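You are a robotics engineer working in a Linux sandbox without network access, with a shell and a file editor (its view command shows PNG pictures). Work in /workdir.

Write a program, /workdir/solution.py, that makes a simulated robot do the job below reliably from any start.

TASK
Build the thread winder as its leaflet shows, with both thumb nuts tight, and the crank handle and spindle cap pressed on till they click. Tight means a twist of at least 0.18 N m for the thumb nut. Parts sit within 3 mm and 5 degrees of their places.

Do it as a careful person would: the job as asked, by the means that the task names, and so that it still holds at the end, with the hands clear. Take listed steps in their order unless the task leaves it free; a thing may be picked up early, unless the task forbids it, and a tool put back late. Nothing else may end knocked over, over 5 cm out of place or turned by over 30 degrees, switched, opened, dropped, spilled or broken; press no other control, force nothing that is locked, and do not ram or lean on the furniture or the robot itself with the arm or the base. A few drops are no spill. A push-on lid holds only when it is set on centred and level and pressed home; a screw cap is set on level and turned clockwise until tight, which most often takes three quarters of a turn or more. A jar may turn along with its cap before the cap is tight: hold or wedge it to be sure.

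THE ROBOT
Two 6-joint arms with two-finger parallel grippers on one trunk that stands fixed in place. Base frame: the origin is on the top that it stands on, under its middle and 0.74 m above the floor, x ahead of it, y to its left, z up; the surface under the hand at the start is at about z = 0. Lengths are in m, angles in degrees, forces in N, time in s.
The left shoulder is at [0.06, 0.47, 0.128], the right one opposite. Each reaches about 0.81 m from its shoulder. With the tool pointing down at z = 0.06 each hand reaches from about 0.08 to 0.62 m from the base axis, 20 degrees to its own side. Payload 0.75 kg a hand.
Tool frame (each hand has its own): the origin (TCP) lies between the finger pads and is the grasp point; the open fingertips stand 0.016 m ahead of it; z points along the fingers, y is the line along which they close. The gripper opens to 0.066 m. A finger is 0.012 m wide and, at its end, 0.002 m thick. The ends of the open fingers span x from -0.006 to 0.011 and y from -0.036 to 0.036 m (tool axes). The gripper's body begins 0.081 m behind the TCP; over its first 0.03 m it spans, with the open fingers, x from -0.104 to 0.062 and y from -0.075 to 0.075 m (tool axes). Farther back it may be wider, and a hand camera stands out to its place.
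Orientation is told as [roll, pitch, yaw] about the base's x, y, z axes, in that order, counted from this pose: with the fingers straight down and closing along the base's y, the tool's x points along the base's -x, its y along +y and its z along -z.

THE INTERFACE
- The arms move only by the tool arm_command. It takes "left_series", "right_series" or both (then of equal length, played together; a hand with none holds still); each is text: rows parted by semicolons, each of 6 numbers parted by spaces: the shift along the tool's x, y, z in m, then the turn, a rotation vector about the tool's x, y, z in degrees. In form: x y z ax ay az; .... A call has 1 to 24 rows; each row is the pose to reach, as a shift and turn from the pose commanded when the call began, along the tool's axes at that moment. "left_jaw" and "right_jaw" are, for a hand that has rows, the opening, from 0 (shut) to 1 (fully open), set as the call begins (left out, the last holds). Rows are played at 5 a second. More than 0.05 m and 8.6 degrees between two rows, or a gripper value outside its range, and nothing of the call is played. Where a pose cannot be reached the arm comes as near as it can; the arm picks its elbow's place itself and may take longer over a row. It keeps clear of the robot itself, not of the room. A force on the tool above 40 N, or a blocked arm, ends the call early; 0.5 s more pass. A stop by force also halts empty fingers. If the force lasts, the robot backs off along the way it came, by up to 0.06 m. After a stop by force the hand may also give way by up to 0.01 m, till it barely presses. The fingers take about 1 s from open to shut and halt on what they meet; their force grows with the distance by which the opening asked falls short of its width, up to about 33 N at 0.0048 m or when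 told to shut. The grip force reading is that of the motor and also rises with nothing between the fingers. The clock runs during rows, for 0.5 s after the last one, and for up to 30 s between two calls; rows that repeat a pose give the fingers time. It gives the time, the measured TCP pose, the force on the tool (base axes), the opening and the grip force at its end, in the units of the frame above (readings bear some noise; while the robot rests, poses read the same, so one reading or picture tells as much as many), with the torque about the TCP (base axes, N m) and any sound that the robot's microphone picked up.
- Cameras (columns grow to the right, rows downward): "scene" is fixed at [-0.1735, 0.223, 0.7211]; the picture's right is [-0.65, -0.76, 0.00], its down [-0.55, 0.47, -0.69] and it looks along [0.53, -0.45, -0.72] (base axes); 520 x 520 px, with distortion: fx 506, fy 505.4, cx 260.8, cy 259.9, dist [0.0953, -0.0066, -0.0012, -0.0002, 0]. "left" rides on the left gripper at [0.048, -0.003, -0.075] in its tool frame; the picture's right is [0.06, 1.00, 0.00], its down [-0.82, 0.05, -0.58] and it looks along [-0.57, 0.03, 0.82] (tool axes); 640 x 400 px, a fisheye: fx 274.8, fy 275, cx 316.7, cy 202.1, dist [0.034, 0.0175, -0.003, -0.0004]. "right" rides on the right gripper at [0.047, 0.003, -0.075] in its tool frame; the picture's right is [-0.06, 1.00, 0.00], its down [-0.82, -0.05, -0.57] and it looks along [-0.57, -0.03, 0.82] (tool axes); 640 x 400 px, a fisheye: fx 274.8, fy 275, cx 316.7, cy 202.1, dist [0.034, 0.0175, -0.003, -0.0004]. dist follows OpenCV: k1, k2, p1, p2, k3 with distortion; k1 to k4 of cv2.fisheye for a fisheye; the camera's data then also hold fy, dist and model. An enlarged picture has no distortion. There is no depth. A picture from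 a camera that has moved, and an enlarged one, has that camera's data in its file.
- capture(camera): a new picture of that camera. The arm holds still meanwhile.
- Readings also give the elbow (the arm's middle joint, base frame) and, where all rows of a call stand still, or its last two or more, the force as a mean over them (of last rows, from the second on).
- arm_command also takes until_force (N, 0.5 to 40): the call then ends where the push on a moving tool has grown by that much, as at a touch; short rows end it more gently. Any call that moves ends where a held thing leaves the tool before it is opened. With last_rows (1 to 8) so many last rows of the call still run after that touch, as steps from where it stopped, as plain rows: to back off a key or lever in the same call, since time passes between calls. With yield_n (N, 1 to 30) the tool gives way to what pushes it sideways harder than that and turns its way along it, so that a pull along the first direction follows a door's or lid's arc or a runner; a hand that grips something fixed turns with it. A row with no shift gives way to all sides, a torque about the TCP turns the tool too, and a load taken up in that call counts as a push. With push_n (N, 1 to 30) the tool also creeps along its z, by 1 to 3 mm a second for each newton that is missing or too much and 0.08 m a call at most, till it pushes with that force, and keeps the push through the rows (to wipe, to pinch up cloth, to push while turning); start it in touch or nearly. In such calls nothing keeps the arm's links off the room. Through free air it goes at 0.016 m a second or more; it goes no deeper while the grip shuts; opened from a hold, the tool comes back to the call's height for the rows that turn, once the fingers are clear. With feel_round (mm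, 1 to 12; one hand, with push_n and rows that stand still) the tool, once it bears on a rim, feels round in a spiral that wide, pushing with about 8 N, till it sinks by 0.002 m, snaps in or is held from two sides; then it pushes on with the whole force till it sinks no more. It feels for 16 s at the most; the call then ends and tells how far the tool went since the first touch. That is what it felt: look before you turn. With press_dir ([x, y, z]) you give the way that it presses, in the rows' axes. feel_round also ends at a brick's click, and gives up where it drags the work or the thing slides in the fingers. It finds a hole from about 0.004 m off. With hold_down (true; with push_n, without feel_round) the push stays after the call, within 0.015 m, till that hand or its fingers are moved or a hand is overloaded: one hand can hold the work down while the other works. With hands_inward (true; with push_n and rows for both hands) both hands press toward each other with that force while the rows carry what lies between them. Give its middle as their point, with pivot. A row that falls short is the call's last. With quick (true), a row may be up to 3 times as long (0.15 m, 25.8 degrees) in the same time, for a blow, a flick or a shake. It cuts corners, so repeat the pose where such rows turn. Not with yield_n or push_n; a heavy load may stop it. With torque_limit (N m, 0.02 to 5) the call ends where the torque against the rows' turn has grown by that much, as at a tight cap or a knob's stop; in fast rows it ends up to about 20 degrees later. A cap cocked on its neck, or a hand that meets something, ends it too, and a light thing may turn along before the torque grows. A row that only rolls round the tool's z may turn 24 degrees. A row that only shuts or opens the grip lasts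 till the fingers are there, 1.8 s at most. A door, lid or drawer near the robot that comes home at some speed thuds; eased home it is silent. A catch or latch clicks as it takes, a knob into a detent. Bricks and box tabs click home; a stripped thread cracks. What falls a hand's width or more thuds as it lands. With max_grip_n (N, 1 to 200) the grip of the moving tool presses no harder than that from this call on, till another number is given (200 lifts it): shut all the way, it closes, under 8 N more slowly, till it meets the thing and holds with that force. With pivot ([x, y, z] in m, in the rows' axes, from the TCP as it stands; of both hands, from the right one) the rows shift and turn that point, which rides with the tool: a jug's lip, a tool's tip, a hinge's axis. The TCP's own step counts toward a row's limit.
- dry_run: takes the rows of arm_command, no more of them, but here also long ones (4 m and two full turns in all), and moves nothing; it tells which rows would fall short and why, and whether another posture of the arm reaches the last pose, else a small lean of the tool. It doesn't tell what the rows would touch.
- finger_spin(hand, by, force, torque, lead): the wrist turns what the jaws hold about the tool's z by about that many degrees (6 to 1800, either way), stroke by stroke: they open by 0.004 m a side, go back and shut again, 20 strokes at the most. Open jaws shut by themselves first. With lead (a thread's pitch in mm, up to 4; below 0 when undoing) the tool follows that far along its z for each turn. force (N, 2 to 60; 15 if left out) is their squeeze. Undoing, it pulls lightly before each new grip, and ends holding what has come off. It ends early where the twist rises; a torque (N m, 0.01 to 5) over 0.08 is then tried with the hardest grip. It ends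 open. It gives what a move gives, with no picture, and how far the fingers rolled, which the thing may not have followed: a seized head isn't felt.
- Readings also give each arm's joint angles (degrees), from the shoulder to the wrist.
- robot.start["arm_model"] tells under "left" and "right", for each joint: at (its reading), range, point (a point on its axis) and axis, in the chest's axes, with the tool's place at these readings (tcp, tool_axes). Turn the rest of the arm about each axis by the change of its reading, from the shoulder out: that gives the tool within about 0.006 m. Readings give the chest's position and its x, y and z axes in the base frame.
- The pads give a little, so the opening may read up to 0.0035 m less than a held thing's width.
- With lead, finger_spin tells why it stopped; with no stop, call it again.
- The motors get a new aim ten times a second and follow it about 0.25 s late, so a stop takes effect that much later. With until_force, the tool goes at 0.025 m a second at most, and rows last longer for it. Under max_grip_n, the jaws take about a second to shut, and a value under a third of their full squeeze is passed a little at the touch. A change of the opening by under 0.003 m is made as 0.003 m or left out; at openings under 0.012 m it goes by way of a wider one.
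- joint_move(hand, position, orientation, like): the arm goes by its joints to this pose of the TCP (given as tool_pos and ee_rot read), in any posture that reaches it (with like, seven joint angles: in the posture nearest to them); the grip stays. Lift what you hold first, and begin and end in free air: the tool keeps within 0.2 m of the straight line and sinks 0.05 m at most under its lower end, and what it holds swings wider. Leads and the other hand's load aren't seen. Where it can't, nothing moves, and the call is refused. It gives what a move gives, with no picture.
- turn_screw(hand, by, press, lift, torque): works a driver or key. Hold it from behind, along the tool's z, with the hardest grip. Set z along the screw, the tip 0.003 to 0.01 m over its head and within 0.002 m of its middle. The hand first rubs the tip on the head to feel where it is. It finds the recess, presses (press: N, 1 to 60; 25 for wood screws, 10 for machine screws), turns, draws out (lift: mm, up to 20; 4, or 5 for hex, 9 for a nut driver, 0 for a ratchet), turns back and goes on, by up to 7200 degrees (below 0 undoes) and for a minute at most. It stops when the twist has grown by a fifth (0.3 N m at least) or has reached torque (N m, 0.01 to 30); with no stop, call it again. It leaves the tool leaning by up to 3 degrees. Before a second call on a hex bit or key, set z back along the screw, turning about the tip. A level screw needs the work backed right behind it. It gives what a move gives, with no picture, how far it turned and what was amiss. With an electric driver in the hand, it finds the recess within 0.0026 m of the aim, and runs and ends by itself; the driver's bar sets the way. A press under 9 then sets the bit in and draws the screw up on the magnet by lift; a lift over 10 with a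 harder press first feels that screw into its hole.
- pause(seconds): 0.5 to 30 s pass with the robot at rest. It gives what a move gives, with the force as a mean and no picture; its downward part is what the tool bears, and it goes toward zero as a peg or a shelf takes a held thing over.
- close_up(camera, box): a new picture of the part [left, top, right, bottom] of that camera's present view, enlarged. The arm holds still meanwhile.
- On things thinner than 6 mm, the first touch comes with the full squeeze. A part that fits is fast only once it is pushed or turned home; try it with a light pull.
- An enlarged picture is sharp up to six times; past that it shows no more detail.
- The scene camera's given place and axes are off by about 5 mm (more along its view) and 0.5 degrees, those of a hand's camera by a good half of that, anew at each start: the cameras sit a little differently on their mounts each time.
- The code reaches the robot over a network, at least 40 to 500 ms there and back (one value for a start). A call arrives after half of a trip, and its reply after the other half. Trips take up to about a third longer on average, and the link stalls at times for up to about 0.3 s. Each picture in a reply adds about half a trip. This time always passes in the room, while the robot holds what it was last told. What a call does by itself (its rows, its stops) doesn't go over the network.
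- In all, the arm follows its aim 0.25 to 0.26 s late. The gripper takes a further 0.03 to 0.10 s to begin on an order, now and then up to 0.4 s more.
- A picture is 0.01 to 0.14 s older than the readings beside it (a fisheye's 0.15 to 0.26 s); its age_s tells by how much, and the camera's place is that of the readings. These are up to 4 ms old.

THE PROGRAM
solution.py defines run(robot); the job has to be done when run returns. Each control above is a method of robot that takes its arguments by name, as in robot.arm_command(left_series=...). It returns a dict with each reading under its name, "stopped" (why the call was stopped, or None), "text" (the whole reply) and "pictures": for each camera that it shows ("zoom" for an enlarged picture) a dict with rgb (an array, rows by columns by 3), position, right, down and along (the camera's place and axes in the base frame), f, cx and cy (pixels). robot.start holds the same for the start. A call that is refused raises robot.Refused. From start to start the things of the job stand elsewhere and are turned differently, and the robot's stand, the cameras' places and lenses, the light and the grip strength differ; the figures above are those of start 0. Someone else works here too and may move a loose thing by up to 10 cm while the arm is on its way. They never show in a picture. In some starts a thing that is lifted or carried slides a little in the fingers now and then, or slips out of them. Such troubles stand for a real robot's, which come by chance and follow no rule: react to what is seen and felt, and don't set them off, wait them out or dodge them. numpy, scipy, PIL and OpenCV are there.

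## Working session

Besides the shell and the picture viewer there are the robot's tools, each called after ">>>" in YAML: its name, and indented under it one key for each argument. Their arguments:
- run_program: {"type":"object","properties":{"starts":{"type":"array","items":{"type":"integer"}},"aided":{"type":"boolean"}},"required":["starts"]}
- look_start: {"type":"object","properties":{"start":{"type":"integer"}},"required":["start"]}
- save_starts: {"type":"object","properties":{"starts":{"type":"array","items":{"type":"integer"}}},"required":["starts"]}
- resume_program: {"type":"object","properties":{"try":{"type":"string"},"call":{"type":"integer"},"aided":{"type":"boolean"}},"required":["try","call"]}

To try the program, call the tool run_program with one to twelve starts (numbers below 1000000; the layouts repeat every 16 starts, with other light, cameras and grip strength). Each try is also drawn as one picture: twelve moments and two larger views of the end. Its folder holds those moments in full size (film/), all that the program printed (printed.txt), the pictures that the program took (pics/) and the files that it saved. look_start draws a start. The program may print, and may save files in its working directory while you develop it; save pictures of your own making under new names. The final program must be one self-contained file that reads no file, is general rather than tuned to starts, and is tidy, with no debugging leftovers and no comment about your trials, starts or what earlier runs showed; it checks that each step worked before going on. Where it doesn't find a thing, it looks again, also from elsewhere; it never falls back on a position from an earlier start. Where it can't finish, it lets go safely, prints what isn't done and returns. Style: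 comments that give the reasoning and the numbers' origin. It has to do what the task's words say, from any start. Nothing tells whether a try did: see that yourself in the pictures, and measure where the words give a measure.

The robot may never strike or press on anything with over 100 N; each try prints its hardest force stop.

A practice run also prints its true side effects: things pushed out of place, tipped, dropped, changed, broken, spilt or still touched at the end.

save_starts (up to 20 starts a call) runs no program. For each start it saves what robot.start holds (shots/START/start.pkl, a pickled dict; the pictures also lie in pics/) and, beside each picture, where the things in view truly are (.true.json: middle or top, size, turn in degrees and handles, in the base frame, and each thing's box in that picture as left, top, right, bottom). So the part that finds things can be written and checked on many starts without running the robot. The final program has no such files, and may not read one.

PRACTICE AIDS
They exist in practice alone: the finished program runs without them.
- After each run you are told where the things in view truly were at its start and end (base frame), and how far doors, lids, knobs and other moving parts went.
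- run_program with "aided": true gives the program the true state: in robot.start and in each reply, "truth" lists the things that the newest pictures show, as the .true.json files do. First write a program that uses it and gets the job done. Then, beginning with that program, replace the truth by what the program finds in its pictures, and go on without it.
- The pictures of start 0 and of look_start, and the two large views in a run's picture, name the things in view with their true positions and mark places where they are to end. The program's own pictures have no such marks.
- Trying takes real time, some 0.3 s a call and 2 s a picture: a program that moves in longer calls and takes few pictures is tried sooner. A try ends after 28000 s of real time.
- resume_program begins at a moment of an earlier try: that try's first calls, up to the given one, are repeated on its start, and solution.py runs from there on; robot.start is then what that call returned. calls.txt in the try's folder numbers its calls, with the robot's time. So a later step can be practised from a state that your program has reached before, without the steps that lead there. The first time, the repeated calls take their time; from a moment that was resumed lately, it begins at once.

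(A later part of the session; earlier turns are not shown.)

```bash
cd /workdir; cat src/h_build.py src/i_run.py
```

```text
# ---------------------------------------------------------------- the job

class Place:
    """Where a part goes: on which host, where its underside ends and first meets the pin, and at what turn.

    snug is where it first fits closely; proud is how far it stays over its seat until it is fastened.
    """

    def __init__(self, name, host, xy, seat, entry, yaw=None, snug=None, proud=0.0):
        self.kind, self.host, self.xy, self.seat, self.entry = KINDS[name], host, xy, seat, entry
        self.snug, self.proud = snug or entry, proud
        self.yaw = None if yaw is None else yaw * DEG
        self.thing, self.end = None, self.yaw or 0.0  # the part, once it is on its pin, and its turn
        self.sits, self.clicked, self.turned = False, False, 0
        self.highest = proud + 5  # seen from above, a seated part measures up to 3.5 too high


def on_pin(name, seat, yaw=None, pin=None, proud=0.0):
    x, y, _, tip = PINS[pin or name]
    return Place(name, "base", (x, y), seat, tip, yaw, proud=proud)


def leaflet_steps():
    """The gears' turns put a tooth of the white gear into a gap on either side."""
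    return [on_pin("red gear", 17.8, 7.5), on_pin("green gear", 17.8, 15), on_pin("white gear", 17.8, 0),
            on_pin("sleeve", 16, pin="stud A"), on_pin("sleeve", 16, pin="stud B"),
            Place("bridge", "base", (-39.55, 0.35), 33.1, 116.8, 0, snug=58.8),
            on_pin("thumb nut", 40.6, pin="stud A", proud=5.6), on_pin("thumb nut", 40.6, pin="stud B", proud=5.6),
            Place("core", "green gear", (0, 0), 26, 99), Place("crank", "red gear", (0, 0), 41, 52, 0, proud=2.0),
            Place("cap", "green gear", (0, 0), 89.5, 99, proud=2.0),
            on_pin("tension disc", 16), on_pin("tension disc", 25), on_pin("thread guide", 16, 0), on_pin("spool", 16)]


NUDGES = [(0, 0, 0), (0, 0, 0), (1, 0, 1), (-1, 0, -1), (0, 1, 1), (0, -1, -1)]
FINGERS, WIDE = [190, 90, 450, 350], [140, 0, 500, 360]  # parts of the picture: the fingers, and all that is sharp
# From this height the open fingers leave a strip of table free that is 210 wide; the strips cover the arm's reach.
LOOKOUTS = [(270, -220, 270, 15), (330, -220, 250, -10), (270, -35, 235, 10), (270, -420, 270, 15), (280, -560, 270, 10)]
# Turned and shifted, so that the fingers and the tall parts hide other places.
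MORE_LOOKOUTS = [(280, -520, 260, 10, -50), (300, -360, 260, 10, 50), (300, -140, 260, 10, -50), (250, -60, 250, 0, 50)]


class Builder:
    def __init__(self, robot):
        self.hand, self.things = Hand(robot), []
        self.held = None  # the thing in the fingers; with it go its grasp, its pose in the tool and its home
        self.grasp = self.hold = self.home = None

    def named(self, name):
        return [thing for thing in self.things if thing.kind.name == name]

    @property
    def base(self):
        return self.named("base")[0]

    def others(self, thing=None):
        return [other for other in self.things if other is not thing and other is not self.held]

    def seat(self, place, yaw):
        """The part's pose in its place; the yaw counts from the base's x."""
        host = self.named(place.host)[0].pose
        return host @ flat(*place.xy, place.seat, yaw - yaw_of(inv(self.base.pose) @ host))

    # ---- looking

    def screens(self, thing, views):
        """The solids that may stand between the camera and the thing."""
        points = thing.bulk()[::3, :3]
        return [solid for other in self.things if other is not thing for solid in other.solids()
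                if any(hidden(points, view.pose[:3, 3], solid, 6).any() for view in views)]

    def fit(self, thing, views, doubt, least=0.45, guesses=()):
        """The thing's pose. A true fit matches 0.6 to 0.9 of the edges; with less, it is sought more widely."""
        screens, best = self.screens(thing, views), Fit(None)
        for pose, wider in [(thing.pose, 1), (thing.pose, 4)] + [(guess, 2) for guess in guesses]:
            fit = locate(thing.kind.shape, pose, views, doubt * wider, screens, tries=1 + wider)
            if fit.share > best.share + 0.1:
                best = fit
                log("    fit", thing.kind.name, wider, "share %.2f n %d" % (fit.share, fit.count), "moved", vec(inv(thing.pose) @ fit.pose), "sd", np.sqrt(np.diag(inv(fit.information / 8 + np.diag(doubt ** -2)))) / np.repeat([1, DEG], 3))  # dev
            if best.share > 0.6:
                break
        snap(thing.kind.name, views, [(thing.kind.shape, thing.pose if best.pose is None else best.pose, screens)])  # dev
        if best.share < least:
            raise Trouble(f"the {thing.kind.name} is not where it should be")
        return best.pose

    def measure(self, thing, views, doubt, least):
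        """Fits the thing at any turn; of the turns that look alike, the one nearest to its old turn is kept."""
        kind, before = thing.kind, thing.pose
        if 0 < kind.period < 2 * np.pi:
            thing.pose = identify(kind, before, views, self.screens(thing, views), doubt[0], 0.5).pose
        pose = self.fit(thing, views, doubt, least)
        turn = yaw_of(inv(before) @ pose)
        thing.pose = pose @ flat(yaw=(wrap(turn, kind.period) if kind.period else 0) - turn)

    def shift_base(self, pose):
        change = pose @ inv(self.base.pose)
        for thing in self.things:
            if thing.fitted:
                thing.pose = change @ thing.pose

    def find_base(self, views, shift, tilt):
        kind = KINDS["base"]
        fits = [identify(kind, pose, views, (), shift, tilt) for _, pose in patches(kind, views, 0.25)[:2]]
        log("  base", np.array([f.share for f in fits]))  # dev
        return max(fits, key=lambda fit: fit.share, default=Fit(None))

    def calibrate(self):
        """Finds the base, and calibrates the arm on views of it from all sides."""
        hand, calibration = self.hand, self.hand.calibration
        for lookout in LOOKOUTS + MORE_LOOKOUTS:
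            hand.swing(posed(*lookout))
            if lookout is LOOKOUTS[0]:
                view = hand.look(FINGERS)[0]
                view.pose, view.fingers = calibration.mount, []
                fit = locate(finger_shape(hand.gap), np.eye(4), [view], spread(2.5, 1, 1), tries=3)
                log("  fingers", fit.share, vec(fit.pose))  # dev
                calibration.mount = calibration.finger_mount = inv(fit.pose) @ calibration.mount
            views = hand.look(None)
            fit = self.find_base(views, 8, 3)
            if fit.share > 0.55:
                break
        else:
            raise Trouble("the base is nowhere to be seen")
        calibration.bases.append(fit.pose)
        calibration.add(hand.read, views[0].pose, fit)
        x, y = calibration.bases[-1][:2, 3]
        for lookout in ((x - 20, y, 150), (x, y + 50, 150, 0, -90), (x, y - 50, 150, 0, 90), (x, y + 60, 150, 20, -60),
                        (x + 20, y - 200, 270, 15)):
            hand.swing(posed(*lookout))
            views = hand.look(None)
            fit = locate(KINDS["base"].shape, calibration.bases[-1], views, spread(6, 2, 2), tries=4)
            log("  calib share %.2f" % fit.share, vec(inv(calibration.bases[-1]) @ fit.pose))  # dev
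            if fit.share > 0.5:
                calibration.add(hand.read, views[0].pose, fit)
        self.things = [Thing(KINDS["base"], calibration.bases[-1], True)]
        log("  offsets", calibration.offsets / DEG, "mount", vec(inv(calibration.finger_mount) @ calibration.mount))  # dev

    def survey(self, thorough=False):
        """Finds the base and all loose things anew; what is missing is sought from further lookouts, then by shape alone."""
        hand, views = self.hand, []
        for lookouts in [LOOKOUTS + MORE_LOOKOUTS] if thorough else [LOOKOUTS, MORE_LOOKOUTS]:
            for pose in [posed(*lookout) for lookout in lookouts]:
                if hand.reach(pose) is not None:
                    self.travel(pose, 66, 150 * (hand.pose[2, 3] < 200))
                    views += hand.look(WIDE)
            try:
                self.shift_base(self.fit(self.base, views, spread(2, 0.1, 1, 1)))
            except Trouble:
                fit = self.find_base(views, 2.5, 0.3)
                if fit.share > 0.35:
                    self.shift_base(fit.pose)
            self.things = recognise(views, [thing for thing in self.things if thing.fitted or not thing.kind.count])
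            missing = [kind.name for kind in KINDS.values() if len(self.named(kind.name)) < kind.count]
            log("  survey: missing", missing, [(t.kind.name, *t.pose[:2, 3].round().tolist()) for t in self.things if not t.fitted])  # dev
            if not missing:
                return
        self.things = recognise(views, self.things, any_colour=True)

    # ---- moving

    def load(self):
        return [moved(solid, self.hold) for solid in self.held.kind.shape.solids] if self.held else []

    def check_hold(self):
        slidelog(self)  # dev
        if self.held and self.hand.gap < self.grasp.grip.width - 5:
            lost, self.held = self.held, None
            self.things.remove(lost)
            raise Trouble(f"the {lost.kind.name} slipped out of the fingers")

    def travel(self, goal, gap=None, rise=0):
        """Takes the tool to the pose, over whatever is in the way."""
        hand = self.hand
        joints = hand.reach(goal)
        if joints is None:
            raise Trouble("a pose is out of reach")
        if not hand.aim_known:
            hand.swing(hand.kinematics.forward(hand.aim)[0])
        way = route(hand, Room(hand, self.others(), max(hand.gap, gap or 0), self.load()), joints, rise)
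        # The arm trails its aim; a corner that is given twice is not cut.
        arrived = hand.follow([way[0], way[0], way[1], way[1], way[2]], **({"right_jaw": gap / 66} if gap else {}))
        self.check_hold()
        if not arrived:
            raise Trouble("the arm was stopped on its way")

    # ---- taking a part

    def choose(self, thing, place):
        """The grasp, and the part's turn in its place, that leave the most room at both ends."""
        kind, others = thing.kind, self.others(thing)
        best = (-50, None, None)
        for rank, grip in enumerate(kind.grips):
            taking, leaving = Room(self.hand, others, grip.opening), Room(self.hand, others, grip.width + 8)
            turns = np.arange(0, 2 * np.pi, grip.across)
            ends = turns if place.yaw is None else place.yaw + np.arange(0, 2 * np.pi, kind.period)
            if place.thing:  # on its pin it is turned no farther than it has to be
                now = yaw_of(inv(self.base.pose) @ thing.pose)
                ends = [min(ends, key=lambda end: abs(wrap(end - now)))]
            for pitch in (0, 8, -8, 15, -15, 22, -22, 30, -30, 38, -38, 45):
                cost, known = 0.25 * abs(pitch) + 7 * rank, {}
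                if best[0] > 13 - cost:
                    break
                for turn in turns:
                    grasp = Grasp(kind, grip, turn, pitch * DEG)
                    first = grasp.ease(taking, thing.pose, 0)
                    for end in ends if first - cost > best[0] - 1 else ():
                        key = round(wrap(turn + end) / (5 * DEG))
                        if key not in known:
                            known[key] = grasp.ease(leaving, self.seat(place, end), place.entry - place.seat + 14)
                        score = min(first, known[key]) + 0.05 * (first + known[key] - 28) - cost
                        if score > best[0]:
                            best = (score, grasp, end)
                            note = (rank, pitch, turn / DEG, end / DEG, first, known[key])  # dev
        if best[1] is None:
            raise Trouble(f"the {kind.name} is out of reach")
        log("  choose", kind.name, "score %.1f" % best[0], "grip,pitch,turn,end,src,dst", np.array(note), "at", thing.pose[:3, 3])  # dev
        self.note = note  # dev
        return best[1:]

    def approach(self, thing, place):
        """Hovers over the part and measures it; if it lies otherwise than was thought, the grasp is chosen anew."""
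        hand, kind = self.hand, thing.kind
        for _ in range(3):
            grasp, end = self.choose(thing, place)
            planned = thing.pose @ grasp.tool
            self.travel(backed(planned, grasp.hover), grasp.grip.opening)
            views = hand.look(hand.box(thing.bulk()[:, :3]))
            self.measure(thing, views, spread(3, 0.5, 3 * bool(kind.period), 2), 0.5)
            change = untwist(inv(planned) @ thing.pose @ grasp.tool)
            if norm(change[:3]) < 7 and norm(change[3:]) < 8 * DEG:
                break
        return grasp, end

    def close_on(self, thing, grasp):
        """Shuts the fingers on the part and gives its pose in the tool."""
        hand, goal = self.hand, thing.pose @ grasp.tool
        hand.line(backed(goal, grasp.hover))
        if hand.settle(goal, [(0, 0, 10)], 1.0, 8) > 3:
            raise Trouble(f"the fingers do not get at the {thing.kind.name}")
        hand.jaws(0)
        log("  gripped", hand.gap, hand.reply["right_grasp_force"])  # dev
        if abs(hand.gap - grasp.grip.width + 1.2) > 3:  # the pads give by 1.2
            raise Trouble(f"the fingers missed the {thing.kind.name}")
        hold = inv(hand.pose) @ thing.pose
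        hold[1, 3] -= apply(hold, (grasp.grip.x, 0, 0))[1]  # the fingers have centred it
        return hold

    def let_go(self, grasp):
        self.hand.jaws(grasp.grip.width + 10)
        self.hand.line(backed(self.hand.pose, grasp.hover))

    def pick(self, thing, grasp, lift):
        hand, kind = self.hand, thing.kind
        self.hold = self.close_on(thing, grasp)
        self.held, self.grasp = thing, grasp
        if not thing.fitted:
            self.home = thing.pose
        if kind.name == "bridge" and not thing.fitted and thing.pose[2, 3] > 5 and not self.named("rest"):
            self.things.append(Thing(KINDS["rest"], thing.pose))
        thing.fitted = False
        slidelog(self)  # dev
        away = hand.reach(lifted(hand.pose, lift), hand.joints)
        hand.line(backed(hand.pose, 25) if away is None else lifted(hand.pose, lift))
        self.check_hold()

    # ---- setting it in its place

    def vantage(self, above, host, entry):
        """A free pose near the one above the place, from which the host's edges fix its entry best."""
        hand, room = self.hand, Room(self.hand, self.others(), self.hand.gap, self.load())
        start, choices = hand.reach(above), [(9.0, above)]
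        if start is None:
            raise Trouble("the place is out of reach")
        axes = rot([0, 0, yaw_of(above @ frame(DOWN))])
        own = finger_shape(hand.gap).solids + self.load()
        around = [solid for thing in self.others(host) if thing.fitted for solid in thing.solids()]
        lever, least = carried(host.pose, entry), min(10, room.at(start) - 1)
        note = None  # dev
        for shift in corners((0, 14, 28, 45), (0, -25, 25), (0, 22, 50)):
            pose = frame(at=axes @ shift) @ above
            joints = hand.reach(pose, start)
            if joints is None or min(room.at(step) for step in np.linspace(joints, start, 3, False)) < least:
                continue
            hand.lens.pose = pose @ hand.calibration.mount
            points, _, normals = outline(hand.lens, host.kind.shape, host.pose, [moved(solid, pose) for solid in own] + around)
            moves = sensitivity(hand.lens, host.pose, points, normals)
            doubt = lever @ inv(moves.T @ moves / 12 + np.diag(spread(2, 0.5, 1, 1.5) ** -2)) @ lever.T
            # The readings drift by about 0.4 mm over 100 mm of the way back.
            choices.append((np.sqrt(doubt[0, 0] + doubt[1, 1]) + 0.004 * norm(shift), pose))
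            if choices[-1][0] == min(c[0] for c in choices): note = shift  # dev
        log("    vantage", len(choices), "cost %.2f" % min(c[0] for c in choices), note)  # dev
        return min(choices, key=lambda choice: choice[0])[1]

    def measure_hold(self, views):
        """The part may have slid along the pads, or swung about them."""
        hand, thing = self.hand, self.held
        thing.pose, pads = hand.pose @ self.hold, hand.pose @ flat(PAD, 0, 10)
        slides = sorted(corners([0], (0, -12, 12, -24, 24, -36, 36), (0, 4, 8, 12, 16, 20, 24, -4)), key=lambda s: abs(s[1]) / 2 + abs(s[2]))
        guesses = [pads @ frame(rot([0, swing * DEG, 0]), (0, 0, slide)) @ inv(pads) @ thing.pose for _, swing, slide in slides[1:]]
        thing.pose = self.fit(thing, views, spread(1, 1.5, 3 * bool(thing.kind.period), 0.8), 0.45, guesses)
        self.hold = inv(hand.pose) @ thing.pose

    def sight(self, place, end):
        """Measures the part in the fingers and its place, from a little beside that."""
        hand, thing, host = self.hand, self.held, self.named(place.host)[0]
        entry = lifted(self.seat(place, end), place.entry - place.seat)
        self.travel(self.vantage(lifted(entry, 14) @ inv(self.hold), host, entry))
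        thing.pose = hand.pose @ self.hold
        views = hand.look(None, hand.box(np.r_[thing.bulk()[:, :3], [entry[:3, 3]]]))
        self.check_hold()
        self.measure_hold(views[1:])
        self.shift_base(self.fit(self.base, views, spread(2, 0.3, 0.7, 1.5)))
        if host is not self.base:
            host.pose = self.fit(host, views, spread(0.3, 0.7, 2, 0.2), 0.3)

    def insert(self, place, end):
        """Lowers the part in short steps; where it is held up, it is lifted a little and tried a bit aside.

        Every move lands about 0.6 mm off and the pins' chamfers catch 1.5 mm, so now and then one misses.
        """
        hand, name = self.hand, place.kind.name
        seat, until = self.seat(place, end), place.proud - 2
        points = apply(self.hold, [(-100, 0, 0), (100, 0, 0)] if name == "bridge" else [(0, 0, 0)])
        turn = {"bridge": 0.4, "white gear": 3}.get(name, 0) * DEG
        top = height = place.snug - place.seat
        hand.line(lifted(seat, place.entry - place.seat + 12) @ inv(self.hold))
        for x, y, yaw in NUDGES:
            def goal(level):
                return seat @ flat(x, y, level, yaw * turn) @ inv(self.hold)

            free, height = height >= top - 1, height + 3
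            hand.settle(goal(height), points, 0.55, 5 if free else 0, free)
            while True:
                height = max(height - 4.5, until)
                hand.line(goal(height), learn=False)
                self.check_hold()
                now = (inv(seat) @ hand.pose @ self.hold)[:3, 3]
                log("    down %.1f" % height, vec(inv(seat) @ hand.pose @ self.hold))  # dev
                aside = now[2] > top - 1 and np.hypot(*(now[:2] - (x, y))) > 2.2
                if now[2] > until + 4.5 and (now[2] > height + 3.8 or aside):
                    break
                if height == until:
                    return True
            height = now[2]
        return False

    def release(self):
        self.held.pose, self.held = self.hand.pose @ self.hold, None
        self.let_go(self.grasp)

    def is_down(self, place, end):
        """Whether the part itself went down, and not only the fingers along it."""
        hand, thing = self.hand, self.held
        thing.pose = hand.pose @ self.hold
        self.measure_hold(hand.look(hand.box(thing.bulk()[:, :3])))
        off = inv(self.seat(place, end)) @ thing.pose
        log("  down", vec(off))  # dev
        return off[2, 3] < place.proud + 4

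    def inspect(self, place):
        """Measures the part on its pin from where the hand is; gives how far it is over its seat."""
        thing, kind = place.thing, place.kind
        views = self.hand.look(None, self.hand.box(thing.bulk()[:, :3]))
        self.shift_base(self.fit(self.base, views, spread(2, 0.3, 0.7, 1.5)))
        seat = self.seat(place, yaw_of(inv(self.base.pose) @ thing.pose))
        thing.pose = lifted(seat, (inv(seat) @ thing.pose)[2, 3])
        self.measure(thing, views[1:], spread(0.7, 1, 3 * bool(kind.period), 3), 0.4)
        log("  placed", kind.name, vec(inv(self.seat(place, place.end)) @ thing.pose))  # dev
        off = (inv(seat) @ thing.pose)[:3, 3]
        if off[2] < -4.5 or np.hypot(*off[:2]) > 6:  # the fit has found something else
            raise Trouble(f"the {kind.name} is not on its pin")
        return off[2]

    def set(self, place):
        """Fetches a part and lets it down into its place; one that sits badly there is taken up again."""
        hand, name = self.hand, place.kind.name
        loose = [thing for thing in self.named(name) if not thing.fitted]
        if not (place.thing or loose):
            raise Trouble(f"no {name} is to be seen")
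        thing = place.thing or min(loose, key=lambda other: other.pose[0, 3])
        grasp, end = self.approach(thing, place)
        if place.thing and self.inspect(place) < place.highest:
            return
        over = (inv(self.seat(place, end)) @ thing.pose)[2, 3]
        lift, place.thing = place.entry - place.seat - over + 12 if place.thing else 20, None
        self.pick(thing, grasp, lift)
        for _ in range(3):
            self.sight(place, end)
            if self.insert(place, end) and self.is_down(place, end):
                break
            hand.line(lifted(self.seat(place, end), place.entry - place.seat + 12) @ inv(self.hold))
        else:
            raise Trouble(f"the {name} does not go on")
        self.release()
        place.thing, place.end, thing.fitted = thing, end, True
        if self.inspect(place) > place.highest:
            raise Trouble(f"the {name} does not sit right")

    def align(self, place):
        """Turns the part on its pin until it points within 2.5 degrees of the way that the leaflet shows."""
        hand, thing = self.hand, place.thing
        for _ in range(4):
            if abs(wrap(yaw_of(inv(self.seat(place, place.yaw)) @ thing.pose), thing.kind.period)) < 2.5 * DEG:
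                return
            grasp, end = self.approach(thing, place)
            self.inspect(place)
            hold = self.close_on(thing, grasp)
            hand.settle(self.seat(place, end) @ inv(hold), [(0, 0, 10)], 0.7, 2, False)
            self.let_go(grasp)
            thing.pose = self.seat(place, end)
            self.inspect(place)
        raise Trouble(f"the {thing.kind.name} does not point the right way")

    # ---- fastening

    def stroke(self, nut):
        """The tool's poses on the nut, in clockwise steps of 6 degrees, through the longest free stroke."""
        hand, grip = self.hand, nut.kind.grips[0]
        room, rolls = Room(hand, self.others(nut), grip.width + 8), []
        for yaw in np.arange(0, 360, 6) * DEG:
            tool = flat(*nut.pose[:3, 3] - 0.5 * UP) @ Grasp(nut.kind, grip, yaw, 0).tool
            joints = hand.reach(tool)
            if joints is not None and room.at(joints, nut.pose[2, 3] + 4) > 3:
                rolls.append((joints[5], tool))
        rolls.sort(key=lambda roll: roll[0])
        runs = np.split(np.arange(len(rolls)), np.flatnonzero(np.diff([roll for roll, _ in rolls]) > 9 * DEG) + 1)
        run = max(runs, key=len)
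        log("  stroke runs", [(round(rolls[r[0]][0] / DEG), round(rolls[r[-1]][0] / DEG)) for r in runs if len(r)])  # dev
        if len(run) < 4:
            raise Trouble("there is no room to turn a thumb nut")
        return [rolls[i][1] for i in run[max(len(run) - 20, 0) // 2:][:20]]

    def tighten(self, place):
        """Turns the nut stroke by stroke, at the end in single steps, until its twist has risen enough.

        Seated, it stiffens by 0.066 N m a step. When the last five readings lie 0.15 over the wrist's
        friction on average, the last one is near 0.28 N m; the fingers would slip from 0.38 on.
        """
        hand, nut, wide = self.hand, place.thing, place.kind.grips[0].width + 8
        nut.pose = self.seat(place, 0)
        stroke, twists, level = self.stroke(nut), [], max(place.proud - place.turned / 360, 0)
        self.travel(lifted(stroke[0], 30), wide)
        hand.settle(lifted(stroke[0], level), [(0, 0, 10)], 0.8)
        while len(twists) < 200:
            level = max(place.proud - place.turned / 360, 0)  # the pitch is 1 mm
            poses = [lifted(tool, level - 0.3) for tool in stroke[1:]]
            steps = [poses] if place.turned + 6 * len(poses) < 5.3 * 360 else [[pose] for pose in poses]
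            for step in steps:
                if not hand.roll(step, 0 if step is steps[0] else None) or abs(hand.gap - wide + 9) > 3:
                    raise Trouble("the fingers lost a thumb nut")
                place.turned += 6 * len(step)
                twists.append(hand.twist)
                log("    twist %d %.2f gap %.1f" % (place.turned, hand.twist, hand.gap), vec(inv(step[-1]) @ hand.pose))  # dev
                if len(twists) > 9 and np.mean(twists[-5:]) > np.median(twists) + 0.15:
                    hand.jaws(wide)
                    hand.line(lifted(hand.pose, 45))
                    log("  tight", place.turned)  # dev
                    return
            hand.roll([lifted(tool, level) for tool in stroke[-2::-1]], wide)
            if hand.error(lifted(stroke[0], level), [(0, 0, 10)]) > 1.5:
                hand.settle(lifted(stroke[0], level), [(0, 0, 10)], 1, 2)
        raise Trouble("a thumb nut does not get tight")

    def press_home(self, place, clicks):
        """Presses on the part's top with the shut fingertips, harder and harder, until it clicks.

        The cap takes about 5 N and may have clicked while it was set on; the crank takes 10 to 12 N.
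        """
        hand, room = self.hand, Room(self.hand, self.others(), 0)
        top = flat(*apply(self.seat(place, place.end), (0, 0, 15.2)))
        tools = [top @ posed(0, 0, 0, 0, yaw) @ flat(-5.5, 0, -16) for yaw in range(0, 360, 15)]
        tool = max(tools, key=lambda tool: room.ease(top[2, 3] + 2, tool, lifted(tool, 20)))
        self.travel(lifted(tool, 15), 0.01)
        hand.settle(lifted(tool, 3), [(5.5, 0, 16)], 0.8)
        for force in (0, 6, 10, 14, 18, 22):
            going = hand.press(tool, force)
            log("    press", force, vec(inv(tool) @ hand.pose), hand.reply["right_contact_force"], extra(hand.reply))  # dev
            if force and hand.clicks > clicks or not going:
                break
        hand.press(tool, 0)
        hand.line(lifted(tool, 45), right_jaw=0.6)
        if hand.clicks == clicks:
            raise Trouble(f"the {place.kind.name} does not click")

    # ---- the whole job

    def put_back(self):
        """Sets what the fingers hold down where it came from."""
        goal = self.home @ inv(self.hold)
        self.travel(lifted(goal, 20))
        self.hand.settle(lifted(goal, 5), [(0, 0, 10)], 1.5, 2)
        self.hand.line(lifted(goal, -0.5), learn=False)
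        self.release()

    def recover(self, place):
        """Gets the hand empty and clear, and takes stock; a part that is not on the table is sought on its pin."""
        hand, kind = self.hand, place.kind
        if self.held:
            self.put_back()
        elif hand.pose[2, 3] < 150:
            hand.jaws(min(hand.gap + 10, 66))
            hand.line(backed(hand.pose, 45))
        if place.sits:
            return self.survey()
        stuck, place.thing = place.thing, None
        self.things = self.others(stuck)
        self.survey(True)
        if len(self.named(kind.name)) < kind.count:
            place.thing = stuck or Thing(kind, lifted(self.seat(place, place.end), place.proud), True)
            self.things.append(place.thing)

    def mount(self, place):
        name, clicks = place.kind.name, self.hand.clicks
        for attempt in range(5):
            try:
                if attempt:
                    self.recover(place)
                self.hand.forget_aim()
                if not place.sits:
                    self.set(place)
                    place.sits = True
                if name == "thumb nut":
                    self.tighten(place)
                if name in ("crank", "cap") and not place.clicked:
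                    self.press_home(place, clicks)
                    place.clicked = True
                    self.inspect(place)
                if name in ("crank", "thread guide"):
                    self.align(place)
                return
            except (Trouble, self.hand.robot.Refused) as trouble:
                print(f"{name}: {trouble}")
                log("  TROUBLE", place.kind.name, trouble, "call", self.hand.robot.n)  # dev
        raise Trouble(f"the {name} could not be mounted")


def run(robot):
    builder, places, done = Builder(robot), leaflet_steps(), 0
    try:
        robot.joint_move(hand="left", position=[0.2, 0.4, 0.28], orientation=[0, 0, 0])
        builder.calibrate()
        builder.survey()
        for place in places:
            builder.mount(place)
            done += 1
    except (Trouble, robot.Refused) as trouble:
        print(f"Stopped: {trouble}. Not done: {', '.join(place.kind.name for place in places[done:])}.")
    try:
        if builder.held:
            builder.put_back()
        builder.travel(posed(*LOOKOUTS[0]), 66, 150)
    except (Trouble, robot.Refused) as trouble:
        print(f"The hand may not be clear: {trouble}.")
```

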